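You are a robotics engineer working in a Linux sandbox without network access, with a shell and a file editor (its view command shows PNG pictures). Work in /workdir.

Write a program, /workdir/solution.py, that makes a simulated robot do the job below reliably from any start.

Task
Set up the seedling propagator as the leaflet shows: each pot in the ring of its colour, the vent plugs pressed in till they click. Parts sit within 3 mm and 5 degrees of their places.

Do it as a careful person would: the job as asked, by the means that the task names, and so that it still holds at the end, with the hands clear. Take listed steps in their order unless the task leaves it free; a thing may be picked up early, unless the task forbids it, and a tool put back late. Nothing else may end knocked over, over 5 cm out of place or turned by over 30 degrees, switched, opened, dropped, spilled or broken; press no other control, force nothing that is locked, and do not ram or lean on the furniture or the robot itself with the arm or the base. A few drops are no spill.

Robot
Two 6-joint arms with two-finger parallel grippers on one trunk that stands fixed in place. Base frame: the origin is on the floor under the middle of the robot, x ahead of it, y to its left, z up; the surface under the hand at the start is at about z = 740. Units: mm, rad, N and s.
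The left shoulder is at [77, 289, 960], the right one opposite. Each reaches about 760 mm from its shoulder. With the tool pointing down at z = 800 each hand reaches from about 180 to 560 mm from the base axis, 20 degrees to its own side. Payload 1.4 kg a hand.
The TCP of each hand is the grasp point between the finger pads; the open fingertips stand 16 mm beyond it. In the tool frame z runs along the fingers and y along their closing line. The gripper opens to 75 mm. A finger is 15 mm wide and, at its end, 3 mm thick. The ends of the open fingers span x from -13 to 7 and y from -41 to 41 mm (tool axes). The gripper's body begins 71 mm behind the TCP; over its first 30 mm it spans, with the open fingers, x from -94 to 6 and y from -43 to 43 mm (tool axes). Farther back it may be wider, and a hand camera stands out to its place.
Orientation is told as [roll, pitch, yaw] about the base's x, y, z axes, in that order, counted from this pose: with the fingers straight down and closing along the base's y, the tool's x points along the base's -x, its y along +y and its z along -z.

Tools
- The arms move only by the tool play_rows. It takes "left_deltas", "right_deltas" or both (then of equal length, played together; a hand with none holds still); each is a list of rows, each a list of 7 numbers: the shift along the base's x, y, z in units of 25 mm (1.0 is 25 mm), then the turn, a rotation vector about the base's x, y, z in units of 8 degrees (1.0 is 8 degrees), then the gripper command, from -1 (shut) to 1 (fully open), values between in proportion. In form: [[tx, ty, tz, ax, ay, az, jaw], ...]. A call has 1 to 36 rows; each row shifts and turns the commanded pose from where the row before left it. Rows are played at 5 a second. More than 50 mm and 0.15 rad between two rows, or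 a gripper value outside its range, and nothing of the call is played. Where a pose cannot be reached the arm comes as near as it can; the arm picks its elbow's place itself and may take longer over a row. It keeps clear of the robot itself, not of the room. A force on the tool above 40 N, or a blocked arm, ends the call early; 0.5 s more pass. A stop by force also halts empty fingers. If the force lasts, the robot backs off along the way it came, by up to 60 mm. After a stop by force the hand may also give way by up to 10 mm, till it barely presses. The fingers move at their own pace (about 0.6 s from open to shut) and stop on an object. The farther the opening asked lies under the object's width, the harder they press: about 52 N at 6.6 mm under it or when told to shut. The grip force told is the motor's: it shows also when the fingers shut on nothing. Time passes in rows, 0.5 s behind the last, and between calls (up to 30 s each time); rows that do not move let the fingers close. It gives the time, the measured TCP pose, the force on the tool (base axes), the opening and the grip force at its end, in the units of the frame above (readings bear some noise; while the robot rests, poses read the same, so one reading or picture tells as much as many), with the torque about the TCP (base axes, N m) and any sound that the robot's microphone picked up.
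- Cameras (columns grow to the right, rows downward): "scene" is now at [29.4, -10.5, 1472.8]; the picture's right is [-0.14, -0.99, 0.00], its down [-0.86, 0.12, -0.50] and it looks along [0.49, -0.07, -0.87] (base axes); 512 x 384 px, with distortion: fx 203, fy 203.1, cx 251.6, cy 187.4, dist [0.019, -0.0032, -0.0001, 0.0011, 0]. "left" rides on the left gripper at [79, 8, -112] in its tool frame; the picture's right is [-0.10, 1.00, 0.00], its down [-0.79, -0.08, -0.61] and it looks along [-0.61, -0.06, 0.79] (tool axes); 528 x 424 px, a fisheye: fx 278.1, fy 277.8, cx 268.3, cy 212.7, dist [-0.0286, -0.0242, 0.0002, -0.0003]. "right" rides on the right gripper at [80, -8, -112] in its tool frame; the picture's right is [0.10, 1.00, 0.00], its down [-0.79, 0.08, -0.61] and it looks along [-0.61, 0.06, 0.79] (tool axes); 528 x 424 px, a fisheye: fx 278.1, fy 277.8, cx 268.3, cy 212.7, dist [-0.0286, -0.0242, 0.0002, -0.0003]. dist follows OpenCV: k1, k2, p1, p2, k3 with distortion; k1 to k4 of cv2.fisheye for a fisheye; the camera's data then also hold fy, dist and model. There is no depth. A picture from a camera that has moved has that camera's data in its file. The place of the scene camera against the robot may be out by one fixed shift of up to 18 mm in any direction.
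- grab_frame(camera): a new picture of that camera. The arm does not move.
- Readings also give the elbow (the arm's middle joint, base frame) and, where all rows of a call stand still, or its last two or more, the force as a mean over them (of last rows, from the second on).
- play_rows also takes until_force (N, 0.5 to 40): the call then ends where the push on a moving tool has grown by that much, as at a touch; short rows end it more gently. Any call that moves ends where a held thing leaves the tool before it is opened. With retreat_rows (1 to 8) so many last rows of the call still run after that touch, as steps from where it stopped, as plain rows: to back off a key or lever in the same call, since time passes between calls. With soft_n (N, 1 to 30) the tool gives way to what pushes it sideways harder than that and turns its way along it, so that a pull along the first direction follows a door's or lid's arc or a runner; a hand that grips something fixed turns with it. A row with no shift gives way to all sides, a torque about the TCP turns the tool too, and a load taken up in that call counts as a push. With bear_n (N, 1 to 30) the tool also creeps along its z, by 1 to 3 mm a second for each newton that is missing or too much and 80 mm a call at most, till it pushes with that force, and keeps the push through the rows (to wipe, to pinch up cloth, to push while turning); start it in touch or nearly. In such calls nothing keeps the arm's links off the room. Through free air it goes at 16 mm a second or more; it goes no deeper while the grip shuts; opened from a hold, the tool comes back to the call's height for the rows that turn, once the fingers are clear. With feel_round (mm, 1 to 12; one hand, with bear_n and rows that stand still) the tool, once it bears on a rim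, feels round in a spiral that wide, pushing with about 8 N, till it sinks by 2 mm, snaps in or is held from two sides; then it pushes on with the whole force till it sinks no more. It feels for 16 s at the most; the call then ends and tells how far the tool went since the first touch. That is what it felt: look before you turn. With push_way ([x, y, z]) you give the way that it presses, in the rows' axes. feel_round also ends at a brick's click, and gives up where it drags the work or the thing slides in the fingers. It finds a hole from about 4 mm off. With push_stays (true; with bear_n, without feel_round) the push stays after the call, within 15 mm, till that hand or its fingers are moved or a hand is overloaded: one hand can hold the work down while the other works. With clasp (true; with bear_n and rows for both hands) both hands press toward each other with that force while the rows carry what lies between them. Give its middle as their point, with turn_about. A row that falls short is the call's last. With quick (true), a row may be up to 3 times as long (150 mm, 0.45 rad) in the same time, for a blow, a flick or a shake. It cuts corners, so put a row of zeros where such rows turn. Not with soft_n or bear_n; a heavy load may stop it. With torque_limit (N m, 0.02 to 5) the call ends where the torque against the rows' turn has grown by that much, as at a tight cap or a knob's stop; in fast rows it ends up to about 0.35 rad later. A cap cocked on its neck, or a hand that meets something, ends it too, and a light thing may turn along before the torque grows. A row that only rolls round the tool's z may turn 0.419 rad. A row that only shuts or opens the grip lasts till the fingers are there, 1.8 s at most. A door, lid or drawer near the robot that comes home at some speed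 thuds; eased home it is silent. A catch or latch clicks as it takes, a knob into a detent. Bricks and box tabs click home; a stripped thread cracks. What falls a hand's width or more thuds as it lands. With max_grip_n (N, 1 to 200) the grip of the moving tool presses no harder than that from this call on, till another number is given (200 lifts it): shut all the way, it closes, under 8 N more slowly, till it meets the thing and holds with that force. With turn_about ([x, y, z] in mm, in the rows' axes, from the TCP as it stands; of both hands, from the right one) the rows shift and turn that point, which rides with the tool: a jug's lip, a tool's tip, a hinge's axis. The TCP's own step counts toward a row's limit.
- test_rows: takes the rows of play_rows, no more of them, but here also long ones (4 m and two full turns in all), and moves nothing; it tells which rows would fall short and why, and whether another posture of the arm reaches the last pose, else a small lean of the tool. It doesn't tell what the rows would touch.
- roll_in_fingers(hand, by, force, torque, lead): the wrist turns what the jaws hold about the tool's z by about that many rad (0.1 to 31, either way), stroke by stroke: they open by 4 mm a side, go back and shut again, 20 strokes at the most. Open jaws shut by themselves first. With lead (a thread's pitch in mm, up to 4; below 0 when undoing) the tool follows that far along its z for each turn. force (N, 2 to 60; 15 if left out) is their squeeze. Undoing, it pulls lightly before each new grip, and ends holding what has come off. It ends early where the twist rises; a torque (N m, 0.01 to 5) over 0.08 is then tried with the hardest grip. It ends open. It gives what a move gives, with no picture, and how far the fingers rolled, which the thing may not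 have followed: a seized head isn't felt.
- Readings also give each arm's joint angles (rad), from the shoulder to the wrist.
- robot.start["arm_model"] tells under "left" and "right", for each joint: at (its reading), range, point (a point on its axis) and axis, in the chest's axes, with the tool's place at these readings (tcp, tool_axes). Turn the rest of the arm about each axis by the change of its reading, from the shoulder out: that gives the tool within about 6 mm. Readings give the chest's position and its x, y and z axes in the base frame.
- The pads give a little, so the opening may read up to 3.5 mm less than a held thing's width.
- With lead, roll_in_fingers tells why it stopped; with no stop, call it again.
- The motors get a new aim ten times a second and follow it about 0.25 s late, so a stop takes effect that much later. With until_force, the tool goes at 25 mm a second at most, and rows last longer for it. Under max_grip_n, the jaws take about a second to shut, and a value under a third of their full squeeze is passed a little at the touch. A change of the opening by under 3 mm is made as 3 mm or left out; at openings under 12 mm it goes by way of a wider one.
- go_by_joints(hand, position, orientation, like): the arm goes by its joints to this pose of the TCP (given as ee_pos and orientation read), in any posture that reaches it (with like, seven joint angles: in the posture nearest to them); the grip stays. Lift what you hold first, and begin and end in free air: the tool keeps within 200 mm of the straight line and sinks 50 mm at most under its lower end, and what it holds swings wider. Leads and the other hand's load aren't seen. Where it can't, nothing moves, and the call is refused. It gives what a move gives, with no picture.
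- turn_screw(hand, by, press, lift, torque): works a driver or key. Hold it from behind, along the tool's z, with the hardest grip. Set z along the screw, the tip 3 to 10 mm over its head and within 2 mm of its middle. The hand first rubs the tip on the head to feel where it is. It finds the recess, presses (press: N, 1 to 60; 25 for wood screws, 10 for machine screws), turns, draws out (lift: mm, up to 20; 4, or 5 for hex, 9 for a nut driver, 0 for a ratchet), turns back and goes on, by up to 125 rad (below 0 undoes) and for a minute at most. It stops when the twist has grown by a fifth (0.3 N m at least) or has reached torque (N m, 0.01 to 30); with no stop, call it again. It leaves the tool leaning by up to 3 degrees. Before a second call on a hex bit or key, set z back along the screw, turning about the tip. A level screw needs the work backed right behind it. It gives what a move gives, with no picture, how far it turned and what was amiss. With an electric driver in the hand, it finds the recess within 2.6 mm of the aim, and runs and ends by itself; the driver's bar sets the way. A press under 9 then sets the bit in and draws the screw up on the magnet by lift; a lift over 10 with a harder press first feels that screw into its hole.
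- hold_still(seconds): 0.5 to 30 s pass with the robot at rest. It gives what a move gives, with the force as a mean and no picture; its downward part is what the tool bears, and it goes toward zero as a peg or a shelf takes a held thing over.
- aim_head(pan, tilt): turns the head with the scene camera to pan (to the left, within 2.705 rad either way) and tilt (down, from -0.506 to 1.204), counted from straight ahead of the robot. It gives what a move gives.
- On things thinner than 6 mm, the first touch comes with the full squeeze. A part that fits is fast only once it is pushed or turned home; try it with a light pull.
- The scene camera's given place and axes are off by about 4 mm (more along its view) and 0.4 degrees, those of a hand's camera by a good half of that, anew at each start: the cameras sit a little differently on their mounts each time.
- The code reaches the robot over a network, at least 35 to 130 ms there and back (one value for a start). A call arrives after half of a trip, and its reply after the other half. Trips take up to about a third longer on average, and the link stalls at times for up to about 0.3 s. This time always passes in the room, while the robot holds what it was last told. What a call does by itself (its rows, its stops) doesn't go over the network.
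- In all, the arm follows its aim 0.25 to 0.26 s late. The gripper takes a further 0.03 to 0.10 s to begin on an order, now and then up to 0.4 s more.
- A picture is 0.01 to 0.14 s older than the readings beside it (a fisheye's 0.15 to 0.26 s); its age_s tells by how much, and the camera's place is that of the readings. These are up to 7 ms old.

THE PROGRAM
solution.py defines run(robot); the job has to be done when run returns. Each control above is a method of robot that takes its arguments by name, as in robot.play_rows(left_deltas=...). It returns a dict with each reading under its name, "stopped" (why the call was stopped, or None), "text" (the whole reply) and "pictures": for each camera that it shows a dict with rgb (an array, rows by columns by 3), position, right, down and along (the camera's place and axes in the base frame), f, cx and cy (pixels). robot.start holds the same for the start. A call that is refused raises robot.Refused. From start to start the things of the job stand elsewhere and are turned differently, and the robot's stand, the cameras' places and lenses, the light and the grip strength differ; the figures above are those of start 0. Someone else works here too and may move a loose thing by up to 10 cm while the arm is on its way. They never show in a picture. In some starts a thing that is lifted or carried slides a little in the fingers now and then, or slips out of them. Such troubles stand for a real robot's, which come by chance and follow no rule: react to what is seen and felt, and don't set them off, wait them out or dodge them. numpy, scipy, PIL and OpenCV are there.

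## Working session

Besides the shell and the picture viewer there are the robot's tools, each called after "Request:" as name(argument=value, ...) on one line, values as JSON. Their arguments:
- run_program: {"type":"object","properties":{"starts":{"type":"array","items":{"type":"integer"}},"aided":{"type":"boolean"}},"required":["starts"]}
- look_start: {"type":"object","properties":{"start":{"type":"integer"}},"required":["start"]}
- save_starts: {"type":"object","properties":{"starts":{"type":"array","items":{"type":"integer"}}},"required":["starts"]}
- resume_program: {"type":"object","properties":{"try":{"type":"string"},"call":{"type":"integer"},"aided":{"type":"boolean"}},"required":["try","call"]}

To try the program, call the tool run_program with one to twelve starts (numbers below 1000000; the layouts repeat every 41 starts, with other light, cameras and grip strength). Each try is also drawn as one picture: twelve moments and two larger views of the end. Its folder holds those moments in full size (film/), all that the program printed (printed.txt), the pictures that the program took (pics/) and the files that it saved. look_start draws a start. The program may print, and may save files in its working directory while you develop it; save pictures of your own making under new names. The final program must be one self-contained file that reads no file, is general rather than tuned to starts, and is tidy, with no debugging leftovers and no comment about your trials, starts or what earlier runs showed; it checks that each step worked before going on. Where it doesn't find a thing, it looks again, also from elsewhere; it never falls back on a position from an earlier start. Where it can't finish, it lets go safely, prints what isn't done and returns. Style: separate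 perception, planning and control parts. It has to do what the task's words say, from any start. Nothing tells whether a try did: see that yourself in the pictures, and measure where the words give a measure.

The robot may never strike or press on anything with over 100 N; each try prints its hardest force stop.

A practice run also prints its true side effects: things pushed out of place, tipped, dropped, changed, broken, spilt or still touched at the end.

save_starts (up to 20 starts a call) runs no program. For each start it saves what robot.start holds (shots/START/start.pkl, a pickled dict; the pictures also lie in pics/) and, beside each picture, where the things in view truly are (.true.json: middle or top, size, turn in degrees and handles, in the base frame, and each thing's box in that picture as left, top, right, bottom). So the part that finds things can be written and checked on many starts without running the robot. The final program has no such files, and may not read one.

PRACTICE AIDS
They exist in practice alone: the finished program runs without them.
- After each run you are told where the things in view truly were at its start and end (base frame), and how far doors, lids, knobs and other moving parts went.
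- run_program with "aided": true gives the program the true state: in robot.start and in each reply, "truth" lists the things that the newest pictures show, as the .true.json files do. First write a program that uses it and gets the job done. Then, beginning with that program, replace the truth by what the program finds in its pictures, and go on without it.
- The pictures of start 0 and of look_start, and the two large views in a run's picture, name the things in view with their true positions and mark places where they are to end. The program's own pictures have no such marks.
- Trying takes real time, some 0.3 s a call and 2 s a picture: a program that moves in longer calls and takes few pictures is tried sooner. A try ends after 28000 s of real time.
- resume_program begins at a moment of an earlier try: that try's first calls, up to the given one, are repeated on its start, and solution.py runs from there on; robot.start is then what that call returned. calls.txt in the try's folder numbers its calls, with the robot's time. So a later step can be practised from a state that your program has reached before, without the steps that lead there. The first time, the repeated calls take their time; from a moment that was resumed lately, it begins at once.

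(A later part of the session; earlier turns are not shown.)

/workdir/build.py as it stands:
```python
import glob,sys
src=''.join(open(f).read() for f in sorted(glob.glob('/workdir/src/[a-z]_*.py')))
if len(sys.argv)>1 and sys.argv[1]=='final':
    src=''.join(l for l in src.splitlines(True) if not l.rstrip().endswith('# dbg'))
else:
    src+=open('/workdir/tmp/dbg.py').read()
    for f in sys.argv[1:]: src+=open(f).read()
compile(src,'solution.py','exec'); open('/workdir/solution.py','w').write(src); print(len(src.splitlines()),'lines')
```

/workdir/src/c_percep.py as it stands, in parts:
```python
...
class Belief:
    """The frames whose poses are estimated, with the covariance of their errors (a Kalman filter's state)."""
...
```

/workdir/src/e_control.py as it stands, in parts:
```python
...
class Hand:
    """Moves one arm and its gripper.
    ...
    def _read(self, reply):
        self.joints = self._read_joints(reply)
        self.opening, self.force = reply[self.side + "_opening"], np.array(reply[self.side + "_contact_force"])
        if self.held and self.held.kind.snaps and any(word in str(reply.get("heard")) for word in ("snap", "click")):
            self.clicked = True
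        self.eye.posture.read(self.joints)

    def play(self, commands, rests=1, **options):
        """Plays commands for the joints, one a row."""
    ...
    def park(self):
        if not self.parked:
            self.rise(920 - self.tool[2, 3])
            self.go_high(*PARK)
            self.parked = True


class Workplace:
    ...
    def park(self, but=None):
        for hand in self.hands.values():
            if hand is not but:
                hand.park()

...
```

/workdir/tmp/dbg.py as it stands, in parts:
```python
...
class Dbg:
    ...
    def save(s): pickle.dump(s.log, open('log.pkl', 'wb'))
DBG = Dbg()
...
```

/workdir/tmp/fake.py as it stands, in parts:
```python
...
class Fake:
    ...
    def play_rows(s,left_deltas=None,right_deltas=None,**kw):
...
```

View /workdir/tmp/m.png

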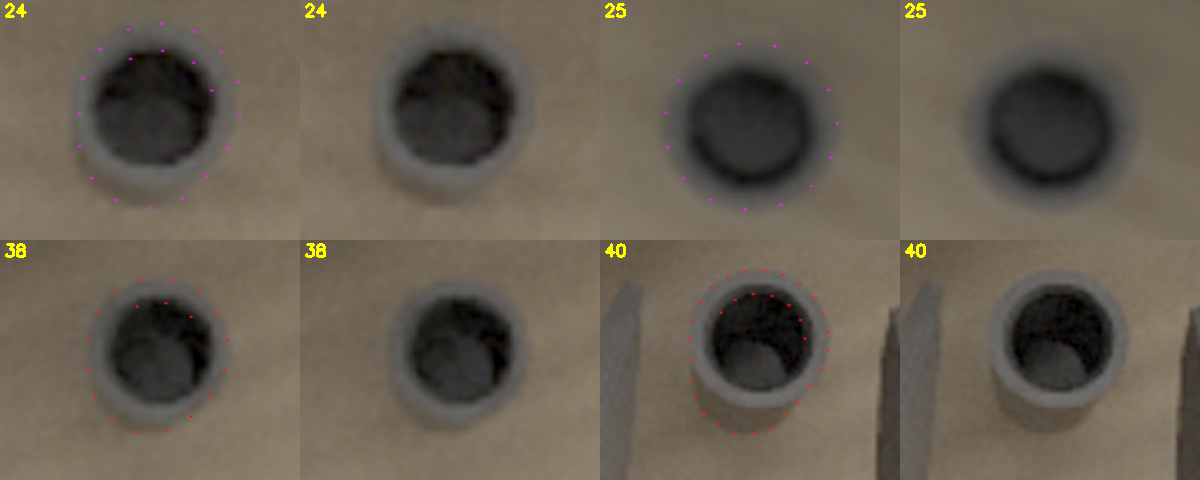

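```bash
cd /workdir && awk '$1>70 && $1<315' runs/018_start12/dbg.txt | cut -c1-170 | sed 's/  */ /g' | awk '!/lower/ || 1' | head -120
```

```text
 80.1 #11 m13 rack 409/0.88 e[-0.9 -2.4 0. ]y0.4t0.0/0 tray 0/0.00 e[ 1.2 -1.5 -0. ]y0.3t0.0/0
 82.5 #12 m1 rack 531/0.91 e[-1.3 -2.5 0. ]y0.3t0.0/0 tray 0/0.00 e[ 1. -1.5 -0. ]y0.2t0.0/0
 87.0 #13 m3 rack 583/0.93 e[-1.4 -2.6 0. ]y0.3t0.0/0 tray 0/0.00 e[ 0.9 -1.5 -0. ]y0.2t0.0/0
 92.3 grasp miss [0. 0.6 1. ][-0. -0.1 -0.1]
 93.5 closed 7.2 7
 93.5 #14 m5 rack 598/0.92 e[-0.6 -3.2 0.4]y0.3t0.1/0 tray 0/0.00 e[ 0.9 -1.5 -0. ]y0.2t0.0/0
 95.4 #15 m1 rack 599/0.92 e[-0.4 -2.7 0.6]y0.3t0.6/1 tray 0/0.00 e[ 0.9 -1.5 -0. ]y0.2t0.0/0
 103.3 #16 m1 rack 601/0.99 e[-0.2 0.2 1.2]y-0.2t0.6/0 tray 240/0.81 e[ 0.7 -1.7 -0. ]y0.3t0.0/0
 107.8 #17 m1 rack 600/1.00 e[-0. -1.6 1.2]y-0.5t0.3/0 tray 13/0.81 e[ 0.3 -1.1 0. ]y0.2t0.0/0
 111.1 #18 m2 rack 600/1.00 e[-0.2 -1.3 0.7]y0.3t0.2/0 tray 6/0.00 e[ 0.3 -1.1 0. ]y0.2t0.0/0
 111.1 align [-0.4 -0.9 0.3][-0.1 -0.2 -0.1]
 112.7 entered [-0.5 -0.6 1.4][-0.1 0.3 0.1] [ 1. 0.9 -1.2]
 113.9 lower 17.05 [ -1.6 -0.7 -18.8][-0.2 0.8 -0.1] [-0.2 0.1 0.3]
 115.2 lower 13.55 [ -0.8 -0.4 -13.5][-0.1 0.1 0.2] [-1.8 0. -0.7]
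 116.4 lower 10.05 [ -1.2 -0.9 -10.1][-0.2 0.7 0.1] [0.2 0.4 0.2]
 117.6 lower 6.55 [ 0.2 -0.2 -5.4][ 0. -0.3 0.2] [-1.2 -0.7 0.3]
 118.9 lower 6.5 [-0.4 -1.1 -7.1][-0.1 -0.4 0.1] [-0.4 -0.4 -0.8]
 123.8 #19 m10 rack 601/1.00 e[-0.7 -1.5 1.2]y0.1t0.5/0 tray 225/0.47 e[ 0.7 -0.8 0. ]y0.1t0.0/0
 123.8 align [1.5 1.7 0.3][ 0.1 -0.5 0. ]
 126.8 #20 m2 rack 601/1.00 e[-0.9 -2.1 1.5]y0.0t0.0/0 tray 239/0.43 e[ 1. -0.8 0. ]y0.0t0.0/0
 126.8 align [-0.2 1.4 1. ][0. 0. 0.]
 129.7 #21 m2 rack 601/1.00 e[-0.8 -1.4 1.2]y0.0t0.2/0 tray 210/0.58 e[ 1.2 -0.7 0. ]y-0.0t0.0/0
 129.7 align [-1.2 0.8 0.3][ 0.1 0.2 -0.1]
 135.2 #22 m4 rack 601/1.00 e[-0.8 -1.3 0.8]y0.0t0.2/0 tray 230/0.51 e[ 1.2 -0.6 0. ]y-0.0t0.0/0
 135.2 align [ 1.1 -0.3 -0.3][ 0.1 -0.2 -0.1]
 138.1 entered [-1.5 -0.5 -1.2][-0.3 1.1 -0.1] [1.1 0.3 3.5]
 139.4 lower 1.22 [-0.2 -1.6 -3.6][-0.2 0.4 -0. ] [-1.4 -0.6 0.1]
 140.6 lower -2.28 [-0.6 -0.7 -2.3][-0.4 0.1 0.1] [-1.6 0.1 2.5]
 141.9 lower -3 [-0.8 -2.2 -2.3][-0.5 0.6 -0.1] [2.2 0.4 4.3]
 141.9 #23 m5 rack 604/1.00 e[ 0.5 -0.3 -0. ]y0.0t1.2/1 tray 258/0.54 e[ 0.9 -0.6 0. ]y-0.1t0.0/0
 141.9 down [-1.8 -2.7 -2. ][-1.1 0.6 -0.1] fault 5.28 [2.2 0.4 4.3]
 146.1 #24 m3 rack 604/1.00 e[-0.5 -1.6 1. ]y-0.1t0.5/0 tray 225/0.48 e[ 1. -0.4 0. ]y-0.1t0.0/0
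 146.1 align [ 1.7 1.1 -0.5][-0.1 -0.5 0. ]
 147.8 #25 m1 rack 604/1.00 e[-1.3 -1.9 0.3]y0.0t0.2/0 tray 211/0.57 e[ 1.2 -0.4 0. ]y-0.1t0.0/0
 147.8 align [-0.5 0.5 0.2][ 0.1 0.1 -0.1]
 149.5 entered [-1. -0.6 -1.3][-0.3 0.6 -0.2] [ 1.9 -0.3 2.1]
 150.8 lower 1.27 [-0.4 -0.6 -3.6][-0.2 0.3 -0.1] [-1.8 -0.9 1.5]
 152.0 lower -2.23 [-0.4 0.3 -3.3][-0.2 0.3 -0.1] [-1.5 -1.2 4.4]
 152.0 #26 m3 rack 604/1.00 e[-0.5 -1.4 0.1]y-0.1t0.5/1 tray 236/0.46 e[ 1.2 -0.5 0. ]y-0.1t0.0/0
 152.0 down [-1.5 -1.2 -4.1][-0.2 0.4 -0. ] fault 5.28 [-1.5 -1.2 4.4]
 153.6 #27 m1 rack 604/1.00 e[-0.3 -1.1 -0.1]y-0.0t0.1/0 tray 210/0.57 e[ 1.3 -0.6 0. ]y-0.1t0.0/0
 153.6 align [ 1. -0.8 0.6][ 0. 0.1 -0.1]
 160.4 #28 m5 rack 604/1.00 e[-0.5 -1.3 0.8]y-0.0t0.1/0 tray 197/0.60 e[ 1.4 -0.4 0. ]y-0.1t0.0/0
 160.4 align [ 1.4 0.6 -0.3][ 0.1 -0.1 -0.1]
 164.5 #29 m3 rack 604/1.00 e[-0.9 -1.9 0.6]y-0.0t0.3/0 tray 209/0.61 e[ 1.4 -0.6 0. ]y-0.1t0.0/0
 164.5 align [-0.3 0. -0.1][ 0. 0.3 -0.1]
 166.1 entered [-1.1 -1.1 -1.1][-0.4 0.9 -0.1] [2.5 0.4 4.4]
 167.4 lower 1.13 [-0.5 0.2 -3.6][-0.2 0.1 0. ] [-1.1 -0.6 0.5]
 168.6 lower -2.37 [-0.8 -0.9 -3.6][-0.2 0.2 -0.2] [ 0.1 -1.1 5.1]
 168.6 #30 m3 rack 602/1.00 e[-0.4 -1.6 -0. ]y-0.0t0.3/0 tray 203/0.56 e[ 1.4 -0.6 0. ]y-0.2t0.0/0
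 168.6 down [-2.3 -1.1 -4. ][-0.1 0.2 -0.1] fault 5.08 [ 0.1 -1.1 5.1]
 176.5 #31 m6 rack 602/1.00 e[-0. -1.9 1. ]y-0.3t0.8/1 tray 246/0.42 e[ 1.4 -0.6 0. ]y-0.2t0.0/0
 176.5 align [0.2 0.7 0.5][ 0.3 -0.8 0.2]
 178.1 entered [-1.7 -1.3 -0.5][-0.2 0.2 -0.2] [1.2 0.3 1.5]
 179.3 lower 0.51 [-1.9 -0.4 -4.1][-0.2 0.5 -0.1] [1.1 1.4 2.9]
 180.6 lower -2.99 [-1.1 -1.4 -2.8][-0.2 0.3 -0.2] [ 0.1 -0.2 4.8]
 180.6 #32 m3 rack 601/1.00 e[-0.4 -1.6 -0. ]y-0.1t0.6/1 tray 239/0.47 e[ 1.1 -0.6 0. ]y-0.2t0.0/0
 180.6 down [-1.8 -1.1 -4. ][-0.2 0.6 -0.1] fault 5.41 [ 0.1 -0.2 4.8]
 184.7 #33 m3 rack 601/1.00 e[-0.3 -1.7 0.9]y-0.3t0.2/0 tray 250/0.49 e[ 1.3 -0.5 0. ]y-0.2t0.0/0
 184.7 align [1.9 1.5 0.6][ 0.1 -0.2 0.1]
 190.1 #34 m4 rack 601/1.00 e[-0.3 -1.5 0.4]y-0.3t0.3/0 tray 236/0.46 e[ 0.3 -0.7 0. ]y-0.2t0.0/0
 190.1 align [-0.3 0.2 1.1][0.1 0.3 0.1]
 191.7 entered [-1.8 -0.4 0.2][-0.3 0.9 -0.1] [ 0.5 -0.9 3. ]
 193.0 lower -0.25 [-1.7 -0.7 -3. ][-0.1 0.6 -0.2] [-1.2 -0.3 1.6]
 194.2 lower -3 [-1.4 0.5 -2. ][-0.2 0.5 0. ] [-1.3 0.4 4. ]
 194.2 #35 m3 rack 601/1.00 e[-0.3 -1.7 -0.5]y-0.1t0.7/1 tray 217/0.59 e[ 0.2 -0.8 0. ]y-0.3t0.0/0
 194.2 down [-2.7 -2.2 -3.5][-0.3 0.7 -0.2] fault 5.88 [-1.3 0.4 4. ]
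 200.8 #36 m5 rack 601/1.00 e[ 0.1 -2.2 0.7]y-0.2t0.7/1 tray 226/0.54 e[ 0.1 -0.5 0. ]y-0.3t0.0/0
 200.8 align [2.1 0.5 0.8][ 0.1 -0.7 -0.1]
 208.6 #37 m6 rack 601/1.00 e[-0.1 -1.4 -0.4]y-0.5t0.2/0 tray 212/0.61 e[ 0.1 -0.8 0. ]y-0.4t0.0/0
 208.6 align [-0.9 -0.6 0.9][ 0.1 -0.2 0.2]
 210.2 #38 m1 rack 601/1.00 e[ 0.2 -0.8 -0.5]y-0.3t0.4/0 tray 208/0.67 e[ 0.2 -1. 0. ]y-0.4t0.0/0
 210.2 align [-0.1 -0.4 -0. ][ 0.2 -0.4 -0.2]
 211.9 entered [-1.5 -0.9 0.8][-0.1 0.5 0. ] [0.5 0.7 2.6]
 213.1 lower -0.83 [-2. -1.1 -2.9][-0.2 0.9 0. ] [1. 1.3 2.6]
 214.3 lower -3 [-2.3 -1.1 -2.4][-0. 0.3 0. ] [-2.1 -0.4 1.5]
 214.3 #39 m3 rack 601/1.00 e[ 0.6 -1.4 -0.7]y-0.4t0.3/0 tray 237/0.50 e[ 0.1 -1. 0. ]y-0.4t0.0/0
 214.3 down [-2.6 0.3 -3.3][ 0. 0.3 -0. ] fault 4.44 [-2.1 -0.4 1.5]
 216.0 #40 m1 rack 601/1.00 e[ 0.6 -1.4 -1. ]y-0.5t0.2/0 tray 198/0.67 e[ 0.1 -1. 0. ]y-0.4t0.0/0
 216.0 align [ 0.3 -0.1 -0.5][ 0.2 -0.2 0. ]
 217.7 entered [-0.7 -0.4 0.4][-0.1 0.5 0. ] [0.9 1.4 1. ]
 219.0 lower -0.36 [-0.6 -0.5 -2.6][-0.2 0.8 -0.2] [2.7 0.4 2.4]
 220.2 lower -3 [-1. -0.4 -2.3][-0.1 0.4 -0.1] [-2.6 0. 4.1]
 220.2 #41 m3 rack 601/1.00 e[ 0.3 -1.3 -0.9]y-0.3t0.3/0 tray 200/0.60 e[ 0.4 -1. 0. ]y-0.5t0.0/0
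 220.2 down [-3.1 0.3 -3.1][ 0. 0.3 -0.2] fault 4.77 [-2.6 0. 4.1]
 226.9 #42 m5 rack 601/0.99 e[-0.1 -1.1 -0.6]y0.3t0.3/0 tray 228/0.67 e[ 0.3 -1.2 0. ]y-0.6t0.0/0
 226.9 align [-0.5 1.5 1.1][0.1 0.3 0.1]
 231.1 #43 m3 rack 602/1.00 e[ 0. -1.6 -0.6]y0.3t0.0/0 tray 252/0.59 e[ 0.3 -1.1 0. ]y-0.6t0.0/0
 231.1 align [0.5 1. 0.1][0. 0. 0.]
 234.2 #44 m2 rack 601/1.00 e[ 0.1 -1.5 -0.8]y-0.6t0.1/0 tray 252/0.58 e[ 0.2 -1. 0. ]y-0.7t0.0/0
 234.2 align [ 0.3 -0. 0.3][-0.1 0.1 -0.1]
 235.8 entered [-1.1 -0.4 0.5][-0.1 0.9 0.1] [0.8 0.4 1.7]
 237.0 lower -0.48 [ 0.5 -0.4 -1.5][-0.3 -0.2 -0.1] [-1.3 -0.1 1.1]
 238.3 lower -3 [-0.3 -1.5 -2.6][-0.4 0.6 -0.1] [1.7 0.9 3.7]
 238.3 #45 m3 rack 601/0.99 e[ 0.6 -1.3 -0.5]y-0.5t0.2/0 tray 246/0.59 e[ 0. -1. 0.]y-0.7t0.0/0
 238.3 down [ 2.3 -1.7 -3.5][-0. 0.2 -0.2] fault 5.07 [1.7 0.9 3.7]
 238.3 MISHAP the rack does not go in
 246.0 #46 m2 rack 595/0.98 e[ 0.5 -5.4 -1. ]y0.2t4.4/4 tray 0/0.00 e[ 0. -2. 0.]y-0.7t0.0/0
 249.0 lower 6.11 [-0.7 -0.7 -7.7][0. 0.1 0.1] [ 0.9 0.3 -0.4]
 250.3 lower 2.61 [ 1.9 0.2 -1.5][ 0.1 -0. 0.2] [ 1.7 1.2 -1. ]
 251.6 lower -0.89 [-0.3 -2.6 -0.2][-0.1 0.4 -0.3] [-0.7 0.2 0.3]
 252.8 lower -4 [0.5 0.1 1.5][-0. -0.1 -0.1] [-3.4 0.7 -0.3]
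 252.8 #47 m5 rack 595/1.00 e[ 0.8 -6.1 -2.6]y0.1t0.1/0 tray 0/0.00 e[ 0. -2. 0.]y-0.7t0.0/0
 257.0 #48 m3 rack 505/1.00 e[ 0.4 -4.8 0. ]y-0.0t0.1/0 tray 0/0.00 e[-0.4 -1.6 0. ]y-0.7t0.0/0
 257.0 released [ 0.9 -0.2 -0. ][ 0.1 -0.1 0. ] fault 0.94
 257.0 MOVE rack right w 7 tilt 5 cost 1.15 from [ 523. -358. 740.] to [ 408. -200. 744.] cpu 48
 261.8 #49 m2 rack 405/0.97 e[-0.5 -2. -0.2]y-0.1t0.1/0 tray 235/0.81 e[ 0.1 -2.2 0. ]y-0.6t0.0/0
 264.5 #50 m1 rack 385/0.86 e[-0.6 -2.1 -0.4]y-0.1t0.2/0 tray 194/0.81 e[-0. -2.2 0. ]y-0.6t0.0/0
 266.4 #51 m1 rack 367/0.82 e[-0.7 -2.2 -0.8]y-0.1t0.2/0 tray 169/0.81 e[-0.1 -2.2 0. ]y-0.6t0.0/0
 266.4 grasp miss [ 0.3 -0.3 1.1][ 0. -0.4 -0. ]
 268.1 closed 7.2 7
 268.1 #52 m1 rack 410/0.83 e[ 0.2 -2.3 -1. ]y-0.2t0.4/0 tray 168/0.79 e[-0.1 -2.2 0. ]y-0.6t0.0/0
 269.9 #53 m1 rack 410/0.84 e[-0.4 -1.7 -0.4]y-0.1t0.4/0 tray 189/0.80 e[-0.1 -2.2 0. ]y-0.5t0.0/0
 276.6 #54 m1 rack 412/0.82 e[-0.1 -0.4 0.4]y-0.2t3.2/3 tray 152/0.88 e[-0. -1.6 0. ]y-0.4t0.0/0
 281.1 #55 m1 rack 411/0.83 e[-0.6 -0.9 0.1]y-0.0t0.4/1 tray 118/0.88 e[ 0.1 -1.8 0. ]y-0.4t0.0/0
 284.2 #56 m2 rack 410/0.83 e[-0.2 -0.5 0.4]y-0.3t0.3/1 tray 88/0.86 e[ 0.2 -2. 0. ]y-0.4t0.0/0
 284.2 align [ 0.6 -0.5 0.6][-0.1 -0.3 -0.1]
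 285.9 entered [-1. 0.1 1. ][-0.2 0.7 0.2] [ 0.5 -0.3 -1. ]
 287.1 lower 17.47 [ 1.4 1.2 -16.9][-0. -0.1 0.2] [-1.1 -0.6 -0.8]
 288.4 lower 13.97 [ 0.1 0.5 -14.2][-0.2 0.8 -0.1] [ 0.6 0.5 -1.3]
```

```bash
cd /workdir && cat > tmp/x_sync.py <<'E'

def run(robot):
    np.set_printoptions(precision=4)
    out = open('x.txt', 'w'); P = lambda *a: print(*a, file=out, flush=True)
    b = Belief(); L = Hand(robot, 'left', b); H = Hand(robot, 'right', b); L.park()
    A = np.array([0.05, 0.7, 1.3, 0.9, 1.57, 0.05])
    def go(q, n=14):
        u = (1 - np.cos(np.pi * np.linspace(0, 1, n + 1)[1:])) / 2
        H.play(list(H.command + u[:, None] * (np.array(q) - H.command)), rests=3)
    def lag(tag):
        ls = []
        for s in (1, -1):
            go(A + s * 0.12 * np.array([1, -1, 1, -1, 1, 1]), 10); go(A, 8); ls.append(H.command - H.joints)
        P(tag, 'mid', np.mean(ls, 0), 'band', (ls[1] - ls[0]) / 2)
    def sync(tag, r):
        t = r['time']; q = H.joints
        try:
            r = robot.go_by_joints(hand='right', position=r['right_ee_pos'], orientation=r['right_orientation'], like=r['right_joint angles'])
            H._read(r); P(tag, 'took', r['time'] - t, 'moved', H.joints - q, r['stopped'], [l for l in r['text'].splitlines() if not l.startswith(('left', 'right_', 'chest', 'head'))]); H.command = q
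        except robot.Refused as e: P(tag, 'refused', e)
    go(A, 30); lag('initial')
    r = robot.play_rows(right_deltas=[[0, 0, 0, 0, 0, 0, 1]] * 3); H._read(r); sync('sync0', r); lag('after sync0')
    r = robot.play_rows(right_deltas=[[0.5, 0.3, 0.5, 0.3, 0.3, 0, 1]] + [[0, 0, 0, 0, 0, 0, 1]] * 3); H._read(r); lag('hidden offset')
    r = robot.play_rows(right_deltas=[[0, 0, 0, 0, 0, 0, 1]] * 3); H._read(r); sync('sync1', r); lag('after sync1')
    r = robot.play_rows(right_deltas=[[0, 0, 1, 0, 0, 0, 1]] * 4, until_force=0.5); H._read(r); P(r['stopped']); H.command = H.joints; lag('after touch stop')
    r = robot.play_rows(right_deltas=[[0, 0, 0, 0, 0, 0, 1]] * 3); H._read(r); sync('sync2', r); lag('after sync2')
    DBG.save()
E
python build.py tmp/x_sync.py
```

```text
2053 lines
```

Request:
run_program(starts=[14], aided=true)

```text
start 14: the program ran to its end; ended at 89 s after 34 calls; force stops 0; side effects: none; picture: runs/021_start14/film.png
truly, at the start (base frame, mm): green water tray middle [575.0, 31.0, 757.0], turned -172.0 degrees; grey pot rack middle [733.0, -265.0, 762.0], turned -91.0 degrees; clear dome middle [572.0, 246.0, 790.0], turned 134.0 degrees; orange seedling pot middle [345.0, -355.0, 774.0], turned -119.0 degrees; white seedling pot middle [451.0, -339.0, 773.0], turned -3.0 degrees; blue seedling pot middle [420.0, -22.0, 774.0], turned 1.0 degrees; yellow seedling pot middle [422.0, -184.0, 773.0], turned 133.0 degrees; black gauge tube middle [407.0, 87.0, 762.0], turned -77.0 degrees; orange float middle [343.0, 57.0, 773.0], turned 75.0 degrees; red vent plug middle [408.0, 192.0, 750.0], turned 24.0 degrees; red vent plug middle [354.0, -94.0, 750.0], turned -59.0 degrees; sealed seedling dish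 middle [395.0, 420.0, 748.0], turned 90.0 degrees; white seedling box right front ear middle [367.0, 513.0, 741.0], turned to -0.0 degrees (shut 90.0, open 0.0); white seedling box inner wall middle [321.0, 620.0, 741.0], turned to 0.0 degrees (shut 90.0, open 0.0); white seedling box wall top middle [345.0, 620.0, 741.0], turned to -0.0 degrees (shut 90.0, open 0.0); white seedling box right side middle [456.0, 513.0, 741.0], turned to 0.0 degrees (shut 90.0, open 0.0)
truly, at the end (base frame, mm): green water tray middle [575.0, 31.0, 757.0], turned -172.0 degrees; grey pot rack middle [733.0, -265.0, 762.0], turned -91.0 degrees; clear dome middle [572.0, 246.0, 790.0], turned 134.0 degrees; orange seedling pot middle [345.0, -355.0, 774.0], turned -119.0 degrees; white seedling pot middle [451.0, -339.0, 773.0], turned -3.0 degrees; blue seedling pot middle [420.0, -22.0, 774.0], turned 1.0 degrees; yellow seedling pot middle [422.0, -184.0, 773.0], turned 133.0 degrees; black gauge tube middle [407.0, 87.0, 762.0], turned -77.0 degrees; orange float middle [343.0, 57.0, 773.0], turned 75.0 degrees; red vent plug middle [408.0, 192.0, 750.0], turned 24.0 degrees; red vent plug middle [354.0, -94.0, 750.0], turned -59.0 degrees; sealed seedling dish middle [395.0, 420.0, 748.0], turned 90.0 degrees; white seedling box right front ear middle [367.0, 513.0, 741.0], turned to -0.0 degrees (shut 90.0, open 0.0); white seedling box inner wall middle [321.0, 620.0, 741.0], turned to 0.0 degrees (shut 90.0, open 0.0); white seedling box wall top middle [345.0, 620.0, 741.0], turned to -0.0 degrees (shut 90.0, open 0.0); white seedling box front wall middle [369.0, 620.0, 741.0], turned to -0.0 degrees (shut 90.0, open 0.0)
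truly, parts that move: white seedling box right front ear turns from 90 (shut) to 0 (open) degrees: -0 at the start, -0 to -0 on the way, -0 at the end; white seedling box inner wall turns from 90 (shut) to 0 (open) degrees: 0 at the start, 0 to 0 on the way, 0 at the end; white seedling box wall top turns from 90 (shut) to 0 (open) degrees: -0 at the start, -0 to -0 on the way, -0 at the end; white seedling box right side turns from 90 (shut) to 0 (open) degrees: 0 at the start, 0 to 0 on the way, 0 at the end; white seedling box front wall turns from 90 (shut) to 0 (open) degrees: -0 at the start, -0 to -0 on the way, -0 at the end
```

```bash
cd /workdir && cat runs/021_start14/x.txt
```

```text
initial mid [ 0.001  -0.005   0.0015 -0.0015  0.001   0.    ] band [ 0.007  -0.019   0.0125 -0.0095  0.009   0.008 ]
sync0 took 0.8000000000000007 moved [-0.002  0.     0.002  0.    -0.001  0.   ] None ['time: 23.2']
after sync0 mid [ 0.001  -0.0045  0.0015 -0.005  -0.0025  0.    ] band [ 0.005  -0.0185  0.0135 -0.011   0.0105  0.008 ]
hidden offset mid [ 0.001  -0.0985  0.2145 -0.16    0.041  -0.0095] band [ 0.007  -0.0165  0.0085 -0.008   0.012   0.0085]
sync1 took 0.7000000000000028 moved [-0.002  0.     0.007 -0.007 -0.002 -0.002] None ['time: 50.2']
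after sync1 mid [-0.001  -0.0045 -0.0015  0.002   0.      0.001 ] band [ 0.007  -0.0165  0.0095 -0.008   0.011   0.009 ]
stopped in row 1 (right hand): the force on the tool changed by as much as was asked; the commanded pose now lies on the row's line, as far along as the tool got
after touch stop mid [-0.0095  0.008  -0.0165  0.012  -0.015  -0.0095] band [ 0.0055 -0.015   0.0095 -0.007   0.007   0.0035]
sync2 took 0.7999999999999972 moved [-0.002  0.002  0.004  0.    -0.002  0.   ] None ['time: 77.0']
after sync2 mid [ 0.0005 -0.0035 -0.0005 -0.002   0.      0.0035] band [ 0.0045 -0.0175  0.0105 -0.007   0.006   0.0045]
```

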